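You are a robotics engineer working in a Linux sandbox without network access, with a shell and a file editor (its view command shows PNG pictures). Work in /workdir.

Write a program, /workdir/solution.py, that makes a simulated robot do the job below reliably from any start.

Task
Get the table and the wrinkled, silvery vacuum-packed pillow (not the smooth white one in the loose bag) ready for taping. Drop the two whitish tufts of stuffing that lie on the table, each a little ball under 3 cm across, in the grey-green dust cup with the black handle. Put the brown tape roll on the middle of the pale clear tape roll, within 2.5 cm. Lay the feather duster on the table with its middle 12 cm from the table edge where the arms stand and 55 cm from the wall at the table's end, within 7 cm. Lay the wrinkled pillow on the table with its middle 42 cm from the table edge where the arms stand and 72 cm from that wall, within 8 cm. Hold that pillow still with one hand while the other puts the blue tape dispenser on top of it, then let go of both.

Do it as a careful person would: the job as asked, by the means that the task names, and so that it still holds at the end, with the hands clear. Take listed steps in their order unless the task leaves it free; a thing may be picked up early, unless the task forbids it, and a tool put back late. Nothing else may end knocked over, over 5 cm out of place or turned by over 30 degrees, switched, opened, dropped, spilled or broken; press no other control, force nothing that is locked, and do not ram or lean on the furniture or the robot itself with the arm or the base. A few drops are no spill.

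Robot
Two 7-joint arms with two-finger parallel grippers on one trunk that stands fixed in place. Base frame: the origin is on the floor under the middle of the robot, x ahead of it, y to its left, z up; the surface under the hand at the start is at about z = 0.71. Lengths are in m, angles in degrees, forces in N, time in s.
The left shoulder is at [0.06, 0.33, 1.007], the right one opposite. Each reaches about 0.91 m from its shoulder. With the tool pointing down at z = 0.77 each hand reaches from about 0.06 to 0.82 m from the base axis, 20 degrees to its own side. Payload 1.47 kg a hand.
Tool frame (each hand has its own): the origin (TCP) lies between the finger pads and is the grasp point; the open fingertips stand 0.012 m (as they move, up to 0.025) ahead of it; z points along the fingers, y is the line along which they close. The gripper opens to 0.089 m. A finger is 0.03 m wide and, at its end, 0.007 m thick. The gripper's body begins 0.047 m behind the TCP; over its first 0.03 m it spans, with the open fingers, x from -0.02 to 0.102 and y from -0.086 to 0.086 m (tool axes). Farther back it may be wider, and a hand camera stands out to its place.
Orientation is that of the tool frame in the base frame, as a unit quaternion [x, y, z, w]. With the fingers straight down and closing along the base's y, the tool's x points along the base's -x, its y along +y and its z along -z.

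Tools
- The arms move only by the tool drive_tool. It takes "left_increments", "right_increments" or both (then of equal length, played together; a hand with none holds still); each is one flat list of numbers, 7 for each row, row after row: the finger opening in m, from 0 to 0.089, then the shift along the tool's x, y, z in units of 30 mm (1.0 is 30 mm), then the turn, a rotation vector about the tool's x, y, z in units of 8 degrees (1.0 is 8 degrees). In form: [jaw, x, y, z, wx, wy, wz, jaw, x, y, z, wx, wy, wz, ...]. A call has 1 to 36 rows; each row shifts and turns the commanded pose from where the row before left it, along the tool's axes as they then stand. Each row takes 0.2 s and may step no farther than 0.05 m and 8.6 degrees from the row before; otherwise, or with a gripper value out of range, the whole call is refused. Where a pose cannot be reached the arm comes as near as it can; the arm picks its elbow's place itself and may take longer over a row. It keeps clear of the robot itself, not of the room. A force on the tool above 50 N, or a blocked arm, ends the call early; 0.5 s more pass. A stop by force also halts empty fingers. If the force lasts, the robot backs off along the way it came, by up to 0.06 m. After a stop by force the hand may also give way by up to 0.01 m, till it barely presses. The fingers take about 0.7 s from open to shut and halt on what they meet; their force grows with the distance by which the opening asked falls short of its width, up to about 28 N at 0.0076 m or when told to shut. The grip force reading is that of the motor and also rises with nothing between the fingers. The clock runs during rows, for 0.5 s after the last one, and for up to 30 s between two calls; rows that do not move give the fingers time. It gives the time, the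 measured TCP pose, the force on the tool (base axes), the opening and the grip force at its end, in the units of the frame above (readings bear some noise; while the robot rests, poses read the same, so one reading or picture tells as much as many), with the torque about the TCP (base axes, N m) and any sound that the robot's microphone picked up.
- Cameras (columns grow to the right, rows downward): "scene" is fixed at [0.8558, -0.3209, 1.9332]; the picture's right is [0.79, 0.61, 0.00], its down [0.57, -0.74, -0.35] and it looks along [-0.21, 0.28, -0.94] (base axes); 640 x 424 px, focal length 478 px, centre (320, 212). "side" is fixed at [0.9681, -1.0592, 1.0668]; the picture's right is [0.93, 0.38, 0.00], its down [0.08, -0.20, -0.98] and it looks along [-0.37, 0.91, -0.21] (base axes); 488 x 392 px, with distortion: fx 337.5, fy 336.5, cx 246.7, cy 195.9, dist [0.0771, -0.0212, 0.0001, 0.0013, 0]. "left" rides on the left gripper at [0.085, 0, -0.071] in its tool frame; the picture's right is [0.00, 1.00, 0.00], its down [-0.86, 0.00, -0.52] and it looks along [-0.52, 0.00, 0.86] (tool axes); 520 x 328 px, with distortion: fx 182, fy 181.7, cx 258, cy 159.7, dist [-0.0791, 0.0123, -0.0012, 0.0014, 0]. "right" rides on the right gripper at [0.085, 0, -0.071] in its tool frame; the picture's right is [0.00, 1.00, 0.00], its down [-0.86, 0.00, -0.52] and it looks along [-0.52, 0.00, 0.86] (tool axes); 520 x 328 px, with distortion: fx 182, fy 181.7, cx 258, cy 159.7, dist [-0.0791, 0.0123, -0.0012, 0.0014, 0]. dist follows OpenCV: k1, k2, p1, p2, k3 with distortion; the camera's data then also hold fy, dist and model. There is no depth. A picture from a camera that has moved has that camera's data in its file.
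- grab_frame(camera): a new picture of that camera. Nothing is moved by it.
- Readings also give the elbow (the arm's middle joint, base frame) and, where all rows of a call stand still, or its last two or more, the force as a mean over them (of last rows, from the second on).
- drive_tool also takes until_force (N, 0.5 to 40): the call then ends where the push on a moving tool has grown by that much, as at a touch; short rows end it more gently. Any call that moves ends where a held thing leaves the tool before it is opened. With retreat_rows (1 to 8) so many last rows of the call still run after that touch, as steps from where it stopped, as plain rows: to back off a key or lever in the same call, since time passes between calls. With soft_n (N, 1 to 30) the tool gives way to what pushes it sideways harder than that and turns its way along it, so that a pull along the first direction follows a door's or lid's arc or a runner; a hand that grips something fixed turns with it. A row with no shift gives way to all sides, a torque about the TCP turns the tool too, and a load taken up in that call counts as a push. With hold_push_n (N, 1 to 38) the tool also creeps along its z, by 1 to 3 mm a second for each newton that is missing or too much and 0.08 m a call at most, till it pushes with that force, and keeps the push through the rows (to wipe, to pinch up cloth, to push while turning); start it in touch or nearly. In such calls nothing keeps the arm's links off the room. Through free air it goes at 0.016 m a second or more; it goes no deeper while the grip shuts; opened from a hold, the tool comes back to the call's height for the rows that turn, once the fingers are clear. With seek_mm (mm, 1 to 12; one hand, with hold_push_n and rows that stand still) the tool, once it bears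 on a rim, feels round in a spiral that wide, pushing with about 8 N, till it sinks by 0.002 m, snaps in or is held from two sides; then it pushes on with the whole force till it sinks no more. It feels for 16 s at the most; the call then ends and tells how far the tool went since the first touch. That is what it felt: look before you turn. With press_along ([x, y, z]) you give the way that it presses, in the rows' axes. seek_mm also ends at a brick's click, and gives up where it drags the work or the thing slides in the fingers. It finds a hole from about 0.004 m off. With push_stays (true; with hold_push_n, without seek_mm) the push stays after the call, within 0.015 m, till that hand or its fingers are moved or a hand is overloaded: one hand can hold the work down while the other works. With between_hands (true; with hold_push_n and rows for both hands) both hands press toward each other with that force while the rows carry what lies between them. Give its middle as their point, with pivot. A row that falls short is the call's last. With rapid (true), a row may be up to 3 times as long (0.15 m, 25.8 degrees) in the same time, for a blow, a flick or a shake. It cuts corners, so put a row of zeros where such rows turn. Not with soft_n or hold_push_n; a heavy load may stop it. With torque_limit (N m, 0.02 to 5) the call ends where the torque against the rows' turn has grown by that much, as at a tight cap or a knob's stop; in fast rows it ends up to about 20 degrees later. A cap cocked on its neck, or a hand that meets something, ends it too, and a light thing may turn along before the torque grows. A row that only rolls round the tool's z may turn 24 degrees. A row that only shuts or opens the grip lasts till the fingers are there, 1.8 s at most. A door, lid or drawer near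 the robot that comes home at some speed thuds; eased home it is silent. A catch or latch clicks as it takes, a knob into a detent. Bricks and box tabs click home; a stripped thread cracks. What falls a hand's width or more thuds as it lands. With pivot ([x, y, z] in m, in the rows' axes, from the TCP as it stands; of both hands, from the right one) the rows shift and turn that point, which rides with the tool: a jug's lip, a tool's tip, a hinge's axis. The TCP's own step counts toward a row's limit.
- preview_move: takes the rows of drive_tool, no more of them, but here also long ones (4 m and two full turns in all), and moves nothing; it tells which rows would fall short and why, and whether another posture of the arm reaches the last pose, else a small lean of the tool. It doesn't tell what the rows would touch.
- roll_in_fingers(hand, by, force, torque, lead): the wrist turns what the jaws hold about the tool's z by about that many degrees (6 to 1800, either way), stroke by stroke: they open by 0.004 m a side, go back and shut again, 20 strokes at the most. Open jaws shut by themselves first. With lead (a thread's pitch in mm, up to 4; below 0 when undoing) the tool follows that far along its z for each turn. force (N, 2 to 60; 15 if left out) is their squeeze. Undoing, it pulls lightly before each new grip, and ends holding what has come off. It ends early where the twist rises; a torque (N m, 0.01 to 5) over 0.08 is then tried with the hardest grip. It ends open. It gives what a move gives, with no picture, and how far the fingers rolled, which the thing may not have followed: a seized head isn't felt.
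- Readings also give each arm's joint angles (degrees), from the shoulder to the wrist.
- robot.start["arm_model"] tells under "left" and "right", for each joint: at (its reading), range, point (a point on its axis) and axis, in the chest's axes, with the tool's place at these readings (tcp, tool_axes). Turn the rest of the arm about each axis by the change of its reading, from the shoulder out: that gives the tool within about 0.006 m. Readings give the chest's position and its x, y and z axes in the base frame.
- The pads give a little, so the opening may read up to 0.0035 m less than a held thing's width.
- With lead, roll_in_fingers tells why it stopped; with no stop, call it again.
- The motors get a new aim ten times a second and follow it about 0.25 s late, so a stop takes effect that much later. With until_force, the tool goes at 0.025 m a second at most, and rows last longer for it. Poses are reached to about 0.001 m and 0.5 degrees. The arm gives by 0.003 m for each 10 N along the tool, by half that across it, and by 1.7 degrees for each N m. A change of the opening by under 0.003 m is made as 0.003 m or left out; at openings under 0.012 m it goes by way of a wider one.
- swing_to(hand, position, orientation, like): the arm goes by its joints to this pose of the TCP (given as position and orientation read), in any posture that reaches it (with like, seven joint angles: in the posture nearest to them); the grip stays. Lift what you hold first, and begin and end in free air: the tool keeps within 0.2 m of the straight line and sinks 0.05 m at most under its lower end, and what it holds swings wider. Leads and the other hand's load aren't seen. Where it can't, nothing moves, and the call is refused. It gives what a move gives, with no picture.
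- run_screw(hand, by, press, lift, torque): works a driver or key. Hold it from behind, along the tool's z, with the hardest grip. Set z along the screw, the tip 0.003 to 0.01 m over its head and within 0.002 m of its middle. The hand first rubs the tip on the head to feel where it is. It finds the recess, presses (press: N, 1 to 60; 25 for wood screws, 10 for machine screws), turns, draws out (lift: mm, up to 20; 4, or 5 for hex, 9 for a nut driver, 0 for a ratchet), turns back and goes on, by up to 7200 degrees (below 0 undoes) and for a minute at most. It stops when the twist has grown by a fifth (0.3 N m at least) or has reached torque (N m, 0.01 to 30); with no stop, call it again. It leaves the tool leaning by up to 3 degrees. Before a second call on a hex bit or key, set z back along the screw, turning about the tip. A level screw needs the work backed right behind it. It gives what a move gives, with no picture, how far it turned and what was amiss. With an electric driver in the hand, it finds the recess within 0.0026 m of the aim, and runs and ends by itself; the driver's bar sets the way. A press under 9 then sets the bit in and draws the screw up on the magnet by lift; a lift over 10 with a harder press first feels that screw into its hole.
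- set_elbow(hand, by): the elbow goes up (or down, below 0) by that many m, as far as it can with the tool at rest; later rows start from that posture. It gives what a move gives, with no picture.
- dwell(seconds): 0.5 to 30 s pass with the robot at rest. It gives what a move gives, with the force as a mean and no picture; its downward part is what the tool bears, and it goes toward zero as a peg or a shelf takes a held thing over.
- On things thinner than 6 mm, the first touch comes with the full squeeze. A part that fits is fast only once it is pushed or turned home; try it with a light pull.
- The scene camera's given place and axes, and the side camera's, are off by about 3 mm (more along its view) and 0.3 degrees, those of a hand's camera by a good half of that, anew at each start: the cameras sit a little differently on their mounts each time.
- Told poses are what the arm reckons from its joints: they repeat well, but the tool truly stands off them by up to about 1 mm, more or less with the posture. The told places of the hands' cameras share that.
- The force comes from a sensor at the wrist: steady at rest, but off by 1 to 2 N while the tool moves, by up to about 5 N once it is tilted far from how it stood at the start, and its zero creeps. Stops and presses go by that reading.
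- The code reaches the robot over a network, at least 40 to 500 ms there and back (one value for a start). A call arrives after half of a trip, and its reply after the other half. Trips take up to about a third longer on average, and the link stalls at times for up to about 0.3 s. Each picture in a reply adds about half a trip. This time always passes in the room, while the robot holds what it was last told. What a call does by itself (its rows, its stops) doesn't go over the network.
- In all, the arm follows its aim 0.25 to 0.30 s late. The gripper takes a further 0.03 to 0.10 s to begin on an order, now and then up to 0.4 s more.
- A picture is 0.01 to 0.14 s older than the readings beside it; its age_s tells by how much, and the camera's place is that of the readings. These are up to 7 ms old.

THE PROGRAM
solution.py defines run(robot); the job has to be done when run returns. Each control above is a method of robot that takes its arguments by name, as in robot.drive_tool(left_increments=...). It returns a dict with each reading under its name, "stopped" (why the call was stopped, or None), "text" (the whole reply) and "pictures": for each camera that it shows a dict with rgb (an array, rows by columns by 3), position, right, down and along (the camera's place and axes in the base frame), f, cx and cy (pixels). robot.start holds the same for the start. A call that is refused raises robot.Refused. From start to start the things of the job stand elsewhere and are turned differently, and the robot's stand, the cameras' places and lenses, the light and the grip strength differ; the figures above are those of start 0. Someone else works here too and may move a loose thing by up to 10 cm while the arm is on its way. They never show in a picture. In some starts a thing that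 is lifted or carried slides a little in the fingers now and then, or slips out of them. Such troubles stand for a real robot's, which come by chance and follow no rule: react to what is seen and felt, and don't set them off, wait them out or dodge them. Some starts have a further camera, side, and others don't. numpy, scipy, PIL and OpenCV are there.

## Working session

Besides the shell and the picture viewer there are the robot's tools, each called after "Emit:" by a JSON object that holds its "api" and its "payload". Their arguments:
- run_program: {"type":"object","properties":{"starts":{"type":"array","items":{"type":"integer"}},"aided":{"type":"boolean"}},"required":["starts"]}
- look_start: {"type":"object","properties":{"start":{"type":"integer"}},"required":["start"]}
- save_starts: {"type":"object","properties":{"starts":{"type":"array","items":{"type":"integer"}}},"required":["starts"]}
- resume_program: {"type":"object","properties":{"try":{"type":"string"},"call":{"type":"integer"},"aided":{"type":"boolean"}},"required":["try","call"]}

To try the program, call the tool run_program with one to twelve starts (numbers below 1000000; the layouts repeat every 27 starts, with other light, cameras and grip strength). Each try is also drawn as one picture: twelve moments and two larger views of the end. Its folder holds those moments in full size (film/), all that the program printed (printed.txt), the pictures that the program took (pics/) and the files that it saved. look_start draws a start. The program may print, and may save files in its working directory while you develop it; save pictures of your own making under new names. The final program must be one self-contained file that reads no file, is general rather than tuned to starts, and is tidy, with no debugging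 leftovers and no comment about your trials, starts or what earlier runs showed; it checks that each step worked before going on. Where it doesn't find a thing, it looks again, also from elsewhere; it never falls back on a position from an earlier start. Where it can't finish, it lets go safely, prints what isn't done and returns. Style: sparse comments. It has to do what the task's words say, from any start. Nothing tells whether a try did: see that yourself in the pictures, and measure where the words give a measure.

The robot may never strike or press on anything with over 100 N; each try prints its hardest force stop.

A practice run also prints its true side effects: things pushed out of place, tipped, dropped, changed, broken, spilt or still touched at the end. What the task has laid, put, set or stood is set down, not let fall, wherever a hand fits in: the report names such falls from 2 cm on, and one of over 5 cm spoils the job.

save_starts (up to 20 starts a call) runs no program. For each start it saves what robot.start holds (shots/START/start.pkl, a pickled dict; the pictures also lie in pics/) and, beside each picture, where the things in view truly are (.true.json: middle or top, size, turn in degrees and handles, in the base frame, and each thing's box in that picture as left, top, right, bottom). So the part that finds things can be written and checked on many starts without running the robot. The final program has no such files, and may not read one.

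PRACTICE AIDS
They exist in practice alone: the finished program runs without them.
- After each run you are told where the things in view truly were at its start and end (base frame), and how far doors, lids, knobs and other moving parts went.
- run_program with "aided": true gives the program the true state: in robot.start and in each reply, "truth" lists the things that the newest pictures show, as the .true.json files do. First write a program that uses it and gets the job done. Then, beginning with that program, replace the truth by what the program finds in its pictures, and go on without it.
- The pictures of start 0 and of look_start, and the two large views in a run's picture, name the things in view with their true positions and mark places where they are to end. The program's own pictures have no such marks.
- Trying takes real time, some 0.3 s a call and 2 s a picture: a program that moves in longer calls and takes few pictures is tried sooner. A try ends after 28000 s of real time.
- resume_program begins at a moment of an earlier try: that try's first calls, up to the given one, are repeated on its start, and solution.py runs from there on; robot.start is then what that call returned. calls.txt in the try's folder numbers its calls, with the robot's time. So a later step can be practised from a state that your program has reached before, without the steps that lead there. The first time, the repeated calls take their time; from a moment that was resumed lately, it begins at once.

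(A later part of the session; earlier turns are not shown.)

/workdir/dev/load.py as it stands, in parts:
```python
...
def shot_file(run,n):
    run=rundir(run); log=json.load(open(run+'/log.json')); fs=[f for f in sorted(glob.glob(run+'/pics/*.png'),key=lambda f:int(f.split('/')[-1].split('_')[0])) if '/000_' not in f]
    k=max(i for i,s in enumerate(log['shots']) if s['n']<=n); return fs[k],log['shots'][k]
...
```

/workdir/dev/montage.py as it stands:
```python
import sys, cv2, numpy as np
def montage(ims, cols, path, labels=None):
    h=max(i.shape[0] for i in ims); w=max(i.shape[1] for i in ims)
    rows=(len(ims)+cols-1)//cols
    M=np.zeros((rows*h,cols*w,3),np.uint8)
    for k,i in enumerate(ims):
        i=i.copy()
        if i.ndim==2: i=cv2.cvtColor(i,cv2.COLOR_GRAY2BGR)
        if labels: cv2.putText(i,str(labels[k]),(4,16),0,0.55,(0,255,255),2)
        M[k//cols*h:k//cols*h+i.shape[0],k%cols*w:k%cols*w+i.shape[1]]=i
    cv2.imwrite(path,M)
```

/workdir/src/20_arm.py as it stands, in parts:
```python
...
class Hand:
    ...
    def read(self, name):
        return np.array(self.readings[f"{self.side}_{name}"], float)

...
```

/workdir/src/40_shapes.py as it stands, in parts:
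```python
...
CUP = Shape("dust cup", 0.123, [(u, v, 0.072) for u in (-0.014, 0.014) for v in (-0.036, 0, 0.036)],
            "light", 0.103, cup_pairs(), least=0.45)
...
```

View /workdir/runs/016_start40/film.png

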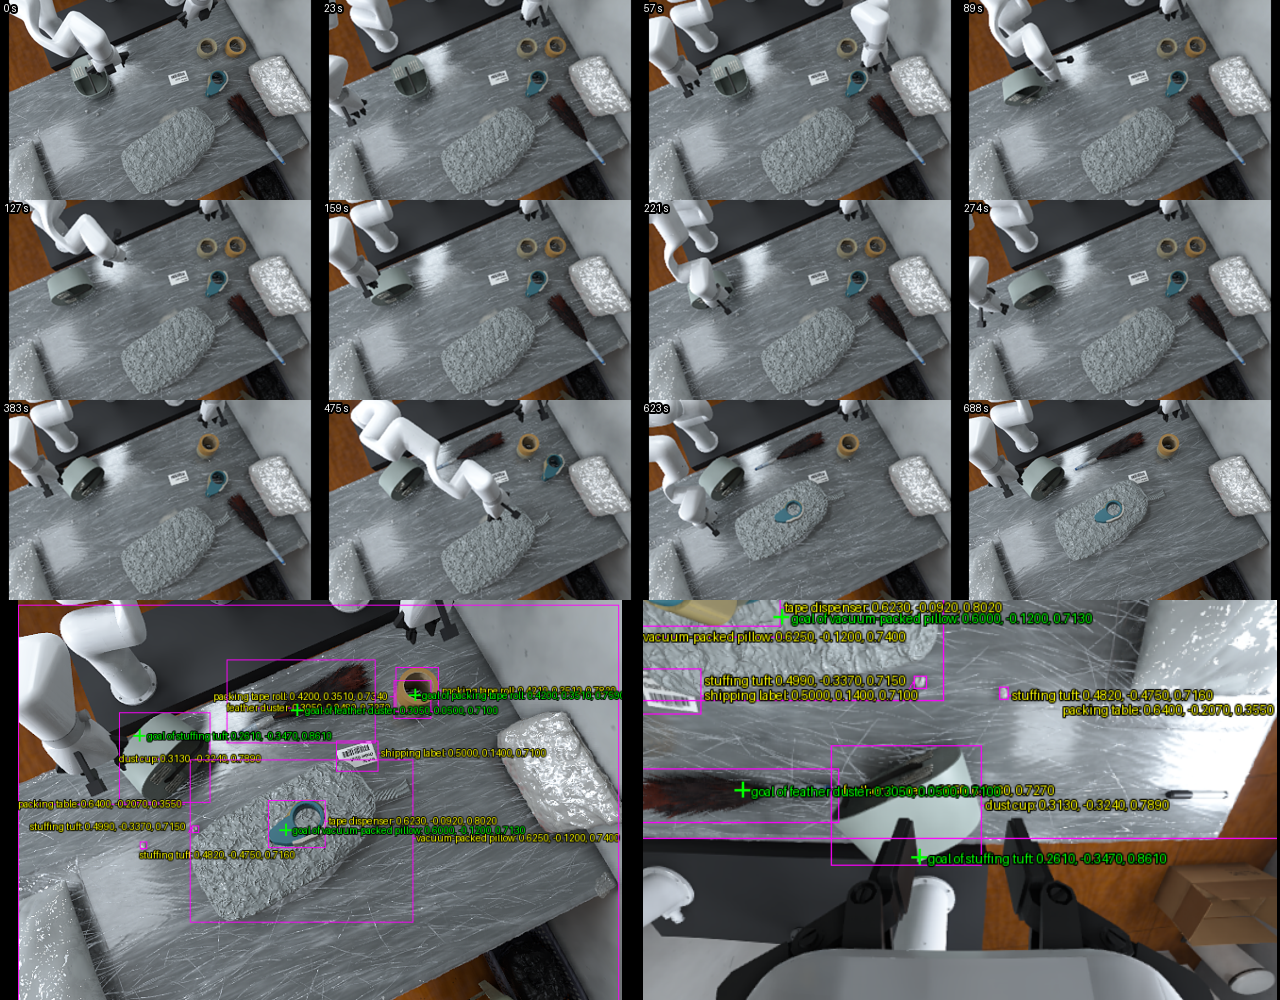

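```bash
cd /workdir; sed -n 52,68p runs/016_start40/calls.txt | tr '\n' ';'; echo; sed -n 4,22p runs/016_start53/log.txt | cut -c1-230; python3 - <<'EOF'
exec(open('/workdir/dev/load.py').read())
L=[('016_start40',54),('016_start40',67),('016_start53',52),('016_start53',60),('016_start41',52),('016_start41',56)]
for r,n in L: s=shot_file(r,n)[1]; print(r,s['n'],s['right_position'],s['right_joint angles'])
montage([cv2.imread(shot_file(r,n)[0]) for r,n in L],2,'/workdir/view/a.png',[f'{r[-2:]}:{n}' for r,n in L])
EOF
```

```text
52 60.4 s drive_tool;53 67.5 s drive_tool;54 67.5 s grab_frame;55 69.7 s drive_tool;56 70.5 s drive_tool;57 71.6 s drive_tool;58 72.8 s drive_tool;59 73.8 s drive_tool;60 75.0 s drive_tool;61 76.2 s drive_tool;62 77.4 s drive_tool;63 80.0 s drive_tool;64 81.8 s drive_tool;65 83.0 s drive_tool;66 89.0 s drive_tool;67 89.1 s grab_frame;68 90.8 s drive_tool;
  75.1 #50 sweep  -> .
  75.1 #50 survey <cup 0.358,-0.415 y-145 b0.000 s0.73> <brown 0.599,0.364 y0 b0.000 s0.97> <dispenser 0.383,0.122 y125 b0.000 s0.85> <pale 0.340,0.448 y0 b0.000 s0.87> <duster 0.929,0.383 y10 b0.000 s0.85> <pillow 0.822,-0.057 y9
  75.1 #50 tufts (<tuft 0.457,-0.241 y0 b0.000 s0.80> <tuft 0.459,-0.680 y0 b0.000 s0.65> <tuft 0.666,-0.361 y0 b0.000 s0.63> <tuft 0.549,0.287 y0 b0.000 s0.35>)
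  75.1 #50 > drop_tufts 
  75.1 #50  > pick_tuft R <tuft 0.457,-0.241 y0 b0.000 s0.80>
  83.5 #52   spot_tuft R [0.457 -0.241] -> <tuft 0.458,-0.240 y0 b0.000 s0.85>
  86.4 #53   > take R <tuft 0.458,-0.240 y0 b0.000 s0.85> [0.458 -0.240 0.736 15 0.000]
  90.6 #55    lower R 0.736 4 -> False z0.7365 F0.0 w0.0496
  90.6 #56     STOP drive_tool stopped in row 4 (right hand): the force on the tool passed its limit at 50 N (the readings are from after the stop); the commanded pose is now the me
  94.5 #57    set_jaw R 0.000 -> 0.006 z0.7372 F1.3 w0.0057
  96.0 #58  pick_tuft  -> True
  96.0 #58  > drop_tuft R
  99.4 #60   observe R dust cup -> <cup 0.357,-0.415 y-146 b0.000 s0.93> held <tuft 0.364,-0.353 y20 b0.169 s1.00>
 105.0 #62   lower R 0.826 3 -> False z0.8260 F0.1 w0.0053
 108.7 #64   set_jaw R 0.032 -> 0.032 z0.8260 F-0.1 w0.0319
 110.8 #65  > pick_tuft R <tuft 0.459,-0.680 y0 b0.000 s0.65>
 110.8 #65  pick_tuft  -> False
 110.8 #65  > pick_tuft R <tuft 0.666,-0.361 y0 b0.000 s0.63>
 114.2 #67   spot_tuft R [0.666 -0.361] -> <tuft 0.667,-0.363 y0 b0.000 s1.04>
016_start40 54 [0.393, -0.3458, 0.8665] [-13.2, -17.9, 10.7, 152.8, 4.7, 45.0, 23.5]
016_start40 67 [0.3682, -0.2414, 0.9055] [10.3, -25.2, 5.9, 151.8, 2.6, 53.3, -76.5]
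016_start53 52 [0.3846, -0.2603, 0.8258] [2.7, -11.8, 9.8, 155.7, 3.5, 36.0, -5.6]
016_start53 60 [0.3633, -0.3536, 0.9049] [-3.4, -28.8, -0.9, 154.5, -0.6, 54.2, -39.0]
016_start41 47 [0.4522, -0.3007, 0.8691] [-6.6, 0.8, 10.5, 131.7, 0.9, 57.6, 3.4]
016_start41 56 [0.4459, -0.3764, 0.9059] [-15.9, -11.1, 8.8, 139.3, 2.2, 51.6, 31.4]
```

View /workdir/view/a.png

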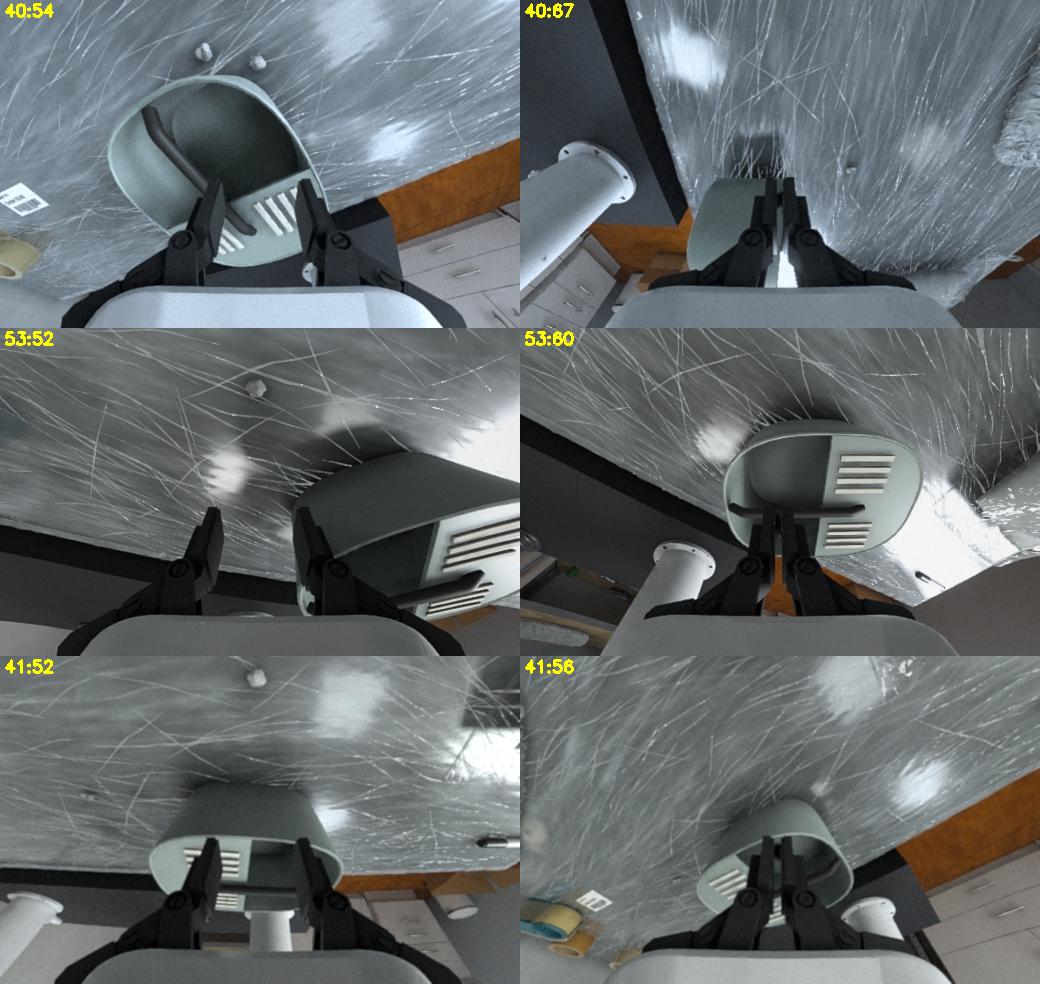

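```bash
cd /workdir
grep -n "" runs/016_start48/log.txt | grep -A12 "> pick L feather" | cut -c1-150 | cut -d: -f2-; sed -n 126,137p runs/016_start48/calls.txt | tr '\n' ';'; echo; python3 - <<'EOF'
import json
L=json.load(open('/workdir/runs/016_start48/log.json'))
for s in L['shots']:
    if 112<s['n']<165: print(s['n'],s['cam'],s['left_position'],s['left_joint angles'],s['left_elbow'])
EOF
for s in 46 47 48 49 50 53; do echo "$s: $(grep -h ' survey ' runs/016_start$s/log.txt | grep -oE '<[a-z]+ [-0-9.,]+' | tr -d '\n')"; echo "    $(grep -E 'observe . [a-z].*-> <|locate_pillow' runs/016_start$s/log.txt | grep -oE -- '-> <[a-z]+ [-0-9.,]+' | cut -c4- | head -8 | tr -d '\n')"; done; grep "> put L" runs/016_start49/log.txt
```

```text
 182.2 #104  > pick L feather duster
 188.3 #106   observe L feather duster -> <duster 0.927,0.434 y8 b0.000 s1.00>
 190.3 #108   observe L feather duster -> <duster 0.932,0.436 y9 b0.000 s1.00>
 190.3 #108   > take L <duster 0.932,0.436 y9 b0.000 s1.00> [0.873 0.427 0.744 9 28]
 196.8 #110    lower L 0.744 4 -> False z0.7445 F0.6 w0.0843
 199.8 #111    set_jaw L 0.000 -> 0.037 z0.7445 F5.7 w0.0371
 215.7 #118  observe L -> None held <duster 0.291,0.083 y-70 b0.090 s1.00>
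 215.7 #118  > put L [0.270 0.139 0.744 -70 28]
 232.4 #129   lower L 0.730 2.500 -> True z0.7494 F-0.1 w0.0371
 234.5 #130   set_jaw L 0.085 -> 0.085 z0.7494 F0.2 w0.0847
 234.5 #130   REFUSED swing_to it found no way there; nothing moved
 237.8 #133  REFUSED swing_to it found no way there; nothing moved
 237.8 #135  STOP drive_tool stopped in row 3 (left hand): the arm was blocked (forearm on something outside); the commanded pose is now the measur
126 228.3 s drive_tool;127 229.8 s drive_tool;128 231.0 s drive_tool;129 232.4 s drive_tool;130 234.5 s drive_tool;131 236.3 s drive_tool;132 237.8 s drive_tool;133 239.6 s drive_tool;134 240.6 s drive_tool;135 241.9 s swing_to;136 242.9 s drive_tool;137 245.0 s drive_tool;
118 left [0.2708, 0.1393, 0.8343] [62.8, -44.2, -56.6, 181.0, -47.5, 16.2, -14.8] [0.0151, 0.5131, 1.2372]
156 left [0.2571, 0.1192, 0.95] [42.2, -45.9, 4.6, 159.8, 3.8, 56.0, -2.9] [-0.0722, 0.4441, 1.249]
158 left [0.3238, 0.046, 0.9507] [40.6, -22.1, 6.3, 144.3, 2.9, 47.7, -1.9] [0.009, 0.3661, 1.2981]
163 right [0.3801, 0.3299, 1.0295] [3.2, -40.1, -2.5, 143.7, -2.0, 66.5, 1.6] [-0.088, 0.3409, 1.2652]
46: <cup 0.380,-0.433<brown 0.539,0.419<dispenser 0.360,0.169<pale 0.366,0.410<duster 0.931,0.381<pillow 0.829,-0.058
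    <cup 0.380,-0.439<cup 0.379,-0.440<brown 0.542,0.419<pale 0.362,0.410<dispenser 0.360,0.171<duster 0.929,0.386<pillow 0.609,-0.127<dispenser 0.522,0.335
47: <cup 0.262,-0.560<brown 0.508,0.554<dispenser 0.376,0.310<pale 0.338,0.512<duster 0.932,0.483<pillow 0.834,0.039
    <cup 0.276,-0.558<cup 0.266,-0.561<brown 0.507,0.554<pale 0.335,0.510<dispenser 0.374,0.308<duster 0.926,0.484<pillow 0.600,-0.017<dispenser 0.534,0.426
48: <cup 0.374,-0.331<brown 0.604,0.435<dispenser 0.345,0.317<pale 0.284,0.490<duster 0.912,0.432<pillow 0.825,-0.015
    <cup 0.374,-0.328<cup 0.374,-0.328<brown 0.603,0.434<pale 0.285,0.487<duster 0.927,0.434<duster 0.932,0.436<pillow 0.821,-0.011<pillow 0.607,-0.075
49: <cup 0.390,-0.406<brown 0.455,0.491<dispenser 0.300,0.315<pale 0.304,0.551<duster 0.908,0.479<pillow 0.825,0.036
    <cup 0.388,-0.407<cup 0.388,-0.407<brown 0.454,0.491<pale 0.303,0.550<duster 0.927,0.487<duster 0.925,0.484<pillow 0.607,-0.016<dispenser 0.300,0.320
50: <cup 0.427,-0.351<brown 0.619,0.459<dispenser 0.373,0.263<pale 0.289,0.435<duster 0.932,0.431<pillow 0.822,-0.007
    <cup 0.426,-0.354<cup 0.427,-0.355<brown 0.619,0.458<pale 0.287,0.434<dispenser 0.374,0.262<duster 0.926,0.433<pillow 0.625,-0.054<dispenser 0.496,0.387
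53: <cup 0.358,-0.415<brown 0.599,0.364<dispenser 0.383,0.122<pale 0.340,0.448<duster 0.929,0.383<pillow 0.822,-0.057
    <cup 0.357,-0.415<cup 0.357,-0.415<brown 0.599,0.362<pale 0.339,0.447<brown 0.329,0.463<pale 0.338,0.447<dispenser 0.386,0.123<duster 0.927,0.387
 171.0 #99  > put L [0.314 0.508 0.796 15 0.000]
 214.4 #121  > put L [0.298 0.101 0.744 60 28]
 318.6 #177  > put L [0.605 0.071 0.821 29 0.000]
```

```bash
cd /workdir; wc -l src/*.py; cat src/10_head.py src/20_arm.py
```

```text
  104 src/10_head.py
  229 src/20_arm.py
  138 src/30_view.py
  167 src/40_shapes.py
  107 src/50_table.py
  150 src/60_room.py
  295 src/70_job.py
  268 src/80_steps.py
 1458 total
"""Readies the packing table: tufts into the cup, roll on roll, duster and pillow laid, dispenser on the pillow."""
import copy
import functools
import itertools

import cv2
import numpy as np
from scipy import ndimage
from scipy.spatial.transform import Rotation

TABLE, DEPTH = 0.71, 0.92
ELBOW_ROOM = 0.16
POSE_SCALE = np.array([1, 1, 1, 0.002, 0.002])


class Failed(Exception):
    """A step cannot be finished."""


class Missed(Failed):
    """The fingers did not get hold of a thing."""


class Slipped(Failed):
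    """The carried thing has left the fingers."""

    def __init__(self, thing):
        super().__init__(f"the {thing.shape.name} slipped out of the fingers")
        self.thing = thing


def wrap(angle):
    return (angle + 180.0) % 360.0 - 180.0


def heading(angle):
    return np.array([np.cos(np.radians(angle)), np.sin(np.radians(angle))])


def bearing(vector):
    return float(np.degrees(np.arctan2(vector[1], vector[0])))


def distance(a, b):
    return float(np.linalg.norm(np.asarray(a)[:2] - np.asarray(b)[:2]))


def turned(points, angle):
    c, s = heading(angle)
    return np.asarray(points, float) @ np.array([[c, s], [-s, c]])


def tool_axes(yaw, lean):
    """Fingers down with the camera toward yaw; lean tips the fingers to the camera's side."""
    (c, s), (a, b) = heading(yaw), heading(lean)
    return np.array([[c * a, s, c * b], [s * a, -c, s * b], [b, 0.0, -a]])


def between(start, end, step=0.035, turn=7.0):
    """Evenly spaced poses (x, y, z, yaw, lean) after start, up to end."""
    gap = np.asarray(end, float) - start
    count = int(np.ceil(max(np.linalg.norm(gap[:3]) / step, np.hypot(*gap[3:]) / turn, 1)))
    return start + np.outer(np.arange(1, count + 1) / count, gap)


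def polyline(poses, step):
    return np.concatenate([poses[:1], *(between(a, b, step, 200 * step) for a, b in zip(poses, poses[1:]))])


def raised(pose, by):
    return np.asarray(pose, float) + [0, 0, by, 0, 0]


def fingertip(jaw):
    """How far the fingertips stand ahead of the tool point."""
    return float(np.interp(jaw, [0.0, 0.015, 0.03, 0.05, 0.07, 0.089], [0.025, 0.0259, 0.0257, 0.0236, 0.0194, 0.0129]))


def corners(xs, ys, zs):
    return np.array([(x, y, z) for x in xs for y in ys for z in zs])


def gripper_parts(jaw):
    """Convex pieces of the gripper in its tool frame."""
    tip, half = fingertip(jaw), jaw / 2
    parts = [corners((-0.03, 0.022), (-0.056, 0.056), (-0.09, -0.047))]
    for s in (-1, 1):
        parts.append(np.r_[corners((-0.016, 0.016), (s * half, s * (half + 0.008)), (tip,)),
                           corners((-0.016, 0.016), (s * half, s * (half + 0.02)), (tip - 0.045,))])
        parts.append(np.r_[corners((-0.018, 0.018), (s * half, s * (half + 0.028)), (tip - 0.042, tip - 0.058)),
                           corners((-0.018, 0.018), (s * 0.01, s * (0.062 + 0.4 * half)), (-0.06,))])
    return parts


@functools.cache
def gripper_points(jaw):
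    """Points all over the gripper and its camera, in the tool frame."""
    parts = gripper_parts(jaw) + [corners((0.02, 0.104), (-0.03, 0.03), (-0.1, -0.047))]
    return np.unique(np.concatenate([((part[:, None] + part) / 2).reshape(-1, 3) for part in parts]), axis=0)


def tool_height(tips, lean):
    """The tool point's height that puts the lowest edge of the shut fingers this far over the table."""
    return TABLE + tips + 0.026 * np.cos(np.radians(lean)) + 0.016 * np.sin(np.radians(abs(lean)))


class Linkage:
    """Kinematics of one arm in the base frame, joint angles in radians."""

    def __init__(self, start, side):
        model = start["arm_model"][side]
        origin, chest = np.array(start["chest position"]), np.array(start["chest axes"]).T
        self.zero, self.range = np.radians(model["at"]), np.radians(model["range"])
        self.points = np.array(model["point"]) @ chest.T + origin
        self.axes = np.array(model["axis"]) @ chest.T
        self.axes /= np.linalg.norm(self.axes, axis=1, keepdims=True)
        self.tcp = chest @ model["tcp"] + origin
        self.tool = Rotation.from_matrix(chest @ np.array(model["tool_axes"]).T).as_matrix()
        self.shoulder = self.points[0]

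    def forward(self, joints):
        turn, shift, points, axes = np.eye(3), np.zeros(3), [], []
        for point, axis, angle in zip(self.points, self.axes, joints - self.zero):
            points.append(turn @ point + shift)
            axes.append(turn @ axis)
            step = cv2.Rodrigues(axis * angle)[0]
            turn, shift = turn @ step, shift + turn @ (point - step @ point)
        return turn @ self.tcp + shift, turn @ self.tool, np.array(points), np.array(axes)

    def solve(self, pose, joints, rounds, upright=0):
        """Least joint motion to the pose; the first `upright` rounds also raise the elbow."""
        goal = tool_axes(*pose[3:])
        for k in range(rounds):
            tcp, tool, points, axes = self.forward(joints)
            error = np.r_[pose[:3] - tcp, 0.3 * cv2.Rodrigues(goal @ tool.T)[0].ravel()]
            jacobian = np.vstack([np.cross(axes, tcp - points).T, 0.3 * axes.T])
            inverse = jacobian.T @ np.linalg.inv(jacobian @ jacobian.T + 1e-5 * np.eye(6))
            step = inverse @ error
            if k < upright:
                step -= (np.eye(7) - inverse @ jacobian) @ (joints * [0, 0, 0.9, 0, 0.05, 0, 0])
            step *= min(1.0, 0.3 / (np.abs(step).max() + 1e-9))
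            joints = np.clip(joints + step, self.range[:, 0] + 0.02, self.range[:, 1] - 0.02)
        return joints, np.linalg.norm(error)

    def azimuth(self, pose):
        return bearing(pose[:2] - self.shoulder[:2])

    def unwound(self, pose):
        pose = np.array(pose, float)
        pose[3] = self.azimuth(pose) + wrap(pose[3] - self.azimuth(pose))
        return pose

    def posture(self, pose):
        """Joint angles with the elbow on top, or None if the pose is not comfortably reached."""
        pose = self.unwound(pose)
        azimuth = self.azimuth(pose)
        guess = np.radians([azimuth * np.sign(self.axes[0, 2]), 10, 0, 110, 0, 60, pose[3] - azimuth])
        joints, error = self.solve(pose, guess, 26, upright=20)
        easy = error < 5e-4 and joints[3] > np.radians(30) and np.abs(joints[[4, 6]]).max() < np.radians(150)
        return joints if easy else None

    def elbow(self, pose):
        """About where the elbow stands, seen from above, when it is on top."""
        upper, fore = np.linalg.norm(np.diff(self.points[[1, 3, 5]], axis=0), axis=1)
        stem = (self.tcp - self.points[5]) @ self.tool
        flange = pose[:3] - stem[2] * tool_axes(*pose[3:])[:, 2] - self.shoulder
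        out, up = np.hypot(*flange[:2]) - np.hypot(*stem[:2]), flange[2]
        span = np.hypot(out, up)
        bend = np.arccos(np.clip((upper ** 2 + span ** 2 - fore ** 2) / (2 * upper * span), -1, 1))
        return self.shoulder[:2] + upper * np.cos(np.arctan2(up, out) + bend) * heading(bearing(flange))

    def swivel(self, joints):
        """How far the elbow hangs out of the upright plane through shoulder and wrist."""
        points = self.forward(joints)[2]
        across = heading(bearing(points[4] - self.shoulder) + 90)
        return abs((points[3] - self.shoulder)[:2] @ across)


class Load:
    """A thing in the fingers; it stays level as long as the hand keeps its lean."""

    def __init__(self, thing, pose):
        self.shape, self.lean = thing.shape, pose[4]
        self.offset, self.turn = turned(thing.place - pose[:2], -pose[3]), thing.yaw - pose[3]
        self.drop = pose[2] - thing.base

    def thing(self, pose):
        return Thing(self.shape, pose[:2] + turned(self.offset, pose[3]), pose[3] + self.turn, pose[2] - self.drop)

    def pose(self, place, yaw, base):
        """The hand's pose that brings the thing there."""
        return np.array([*(place - turned(self.offset, yaw - self.turn)), self.drop + base, yaw - self.turn, self.lean])


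class Hand:
    """Moves one arm through poses (x, y, z, yaw, lean) and keeps its elbow upright."""

    def __init__(self, robot, side, readings):
        self.robot, self.side, self.readings = robot, side, readings
        self.linkage = Linkage(robot.start, side)
        self.jaw = 0.089
        self.load = self.table = None
        self.pressing = False
        self.aim = self.measured()

    def read(self, name):
        return np.array(self.readings[f"{self.side}_{name}"], float)

    def measured(self):
        return self.read("position"), Rotation.from_quat(self.read("orientation")).as_matrix()

    @property
    def joints(self):
        return np.radians(self.read("joint angles"))

    @property
    def width(self):
        return float(self.read("gripper_width"))

    @property
    def pose(self):
        position, axes = self.aim
        yaw = np.degrees(np.arctan2(axes[0, 1], -axes[1, 1]))
        return self.linkage.unwound([*position, yaw, np.degrees(np.arcsin(axes[2, 0]))])

    @property
    def upward_force(self):
        return self.read("force")[2]

    def parts(self):
        """Convex pieces of the gripper and the forearm as they stand."""
        position, axes = self.measured()
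        elbow, wrist = self.linkage.forward(self.joints)[2][[3, 5]]
        block = corners(*[(-0.06, 0.06)] * 3)
        return ([position + part @ axes.T for part in gripper_parts(self.width)],
                [np.r_[wrist + block, end + block] for end in (elbow, position - 0.1 * axes[:, 2])])

    def note(self, reply):
        self.readings.update(reply)
        if reply["stopped"]:
            self.aim = self.measured()
        if self.load and self.width < self.load.shape.grip[0]:
            thing, self.load = self.load.thing(self.pose), None
            raise Slipped(thing)
        return reply["stopped"]

    def drive(self, poses, **options):
        """Plays one row for each pose; returns why it was stopped, or None."""
        for first in range(0, len(poses), 36):
            rows = []
            for pose in poses[first:first + 36]:
                (position, axes), goal = self.aim, tool_axes(*pose[3:])
                turn = np.degrees(Rotation.from_matrix(axes.T @ goal).as_rotvec())
                rows += [self.jaw, *(axes.T @ (pose[:3] - position) / 0.03), *(turn / 8)]
                self.aim = np.array(pose[:3]), goal
            stopped = self.note(self.robot.drive_tool(**{f"{self.side}_increments": list(map(float, rows))}, **options))
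            if stopped:
                return stopped
        return None

    def swing(self, pose):
        joints = self.linkage.posture(pose)
        if joints is None:
            return False
        axes = tool_axes(*pose[3:])
        try:
            reply = self.robot.swing_to(hand=self.side, position=list(map(float, pose[:3])),
                                        orientation=Rotation.from_matrix(axes).as_quat().tolist(),
                                        like=np.degrees(joints).tolist())
        except self.robot.Refused:
            return False
        self.aim = np.array(pose[:3], float), axes
        return not self.note(reply)

    def rest(self, rows=3):
        for _ in range(3):
            if not self.drive([self.pose] * rows):
                break

    def set_jaw(self, opening):
        self.jaw = opening
        self.rest(4)
        return self.width

    def astray(self, joints, leeway):
        cramped = self.table and self.table.from_wall(self.linkage.forward(joints)[2][3]) < ELBOW_ROOM
        return self.linkage.swivel(joints) > (0.012 if cramped else leeway)

    def move(self, *poses, step=0.035):
        """Straight lines through free air, in stages between which the elbow is set upright."""
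        path = polyline([self.pose, *map(self.linkage.unwound, poses)], step)[1:]
        setbacks = 0
        while len(path):
            if self.astray(self.joints, 0.025):
                self.swing(self.pose)
            joints, stage = self.joints, [self.pose]
            for pose in path:
                joints = self.linkage.solve(pose, joints, 2)[0]
                stage.append(pose)
                if len(stage) > 3 and self.astray(joints, 0.04):
                    break
            stopped = self.drive(stage[1:])
            position, axes = self.measured()
            if not stopped and np.linalg.norm(position - self.aim[0]) < 0.004 and np.abs(axes - self.aim[1]).max() < 0.03:
                path = path[len(stage) - 1:]
                continue
            self.aim, setbacks = (position, axes), setbacks + 1
            nearest = np.argmin(np.linalg.norm((stage - self.pose) * POSE_SCALE, axis=1))
            if setbacks > 2 or (stopped and "held thing" not in stopped):
                self.drive(between(self.pose, stage[max(nearest - 1, 0)], 0.02))
                raise Failed(f"the {self.side} arm does not get there: {stopped or 'out of reach'}")
            self.rest()
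            path = np.r_[between(self.pose, stage[nearest], step), path[nearest:]]

    def lower(self, height, force, step=0.004):
        """Goes straight down to a height; True if it touches something on the way."""
        free = self.upward_force
        for _ in range(4):
            goal = raised(self.pose, height - self.pose[2])
            if not self.drive(between(self.pose, goal, step), until_force=force):
                return False
            self.rest()
            if self.upward_force > free + 0.6:
                break
        return True

    def press(self, reading):
        """Sinks in small steps until the force reads that much; False if it does not."""
        for _ in range(12):
            if self.upward_force > reading:
                return True
            self.drive([raised(self.pose, -0.0012)] * 3)
        return False
```

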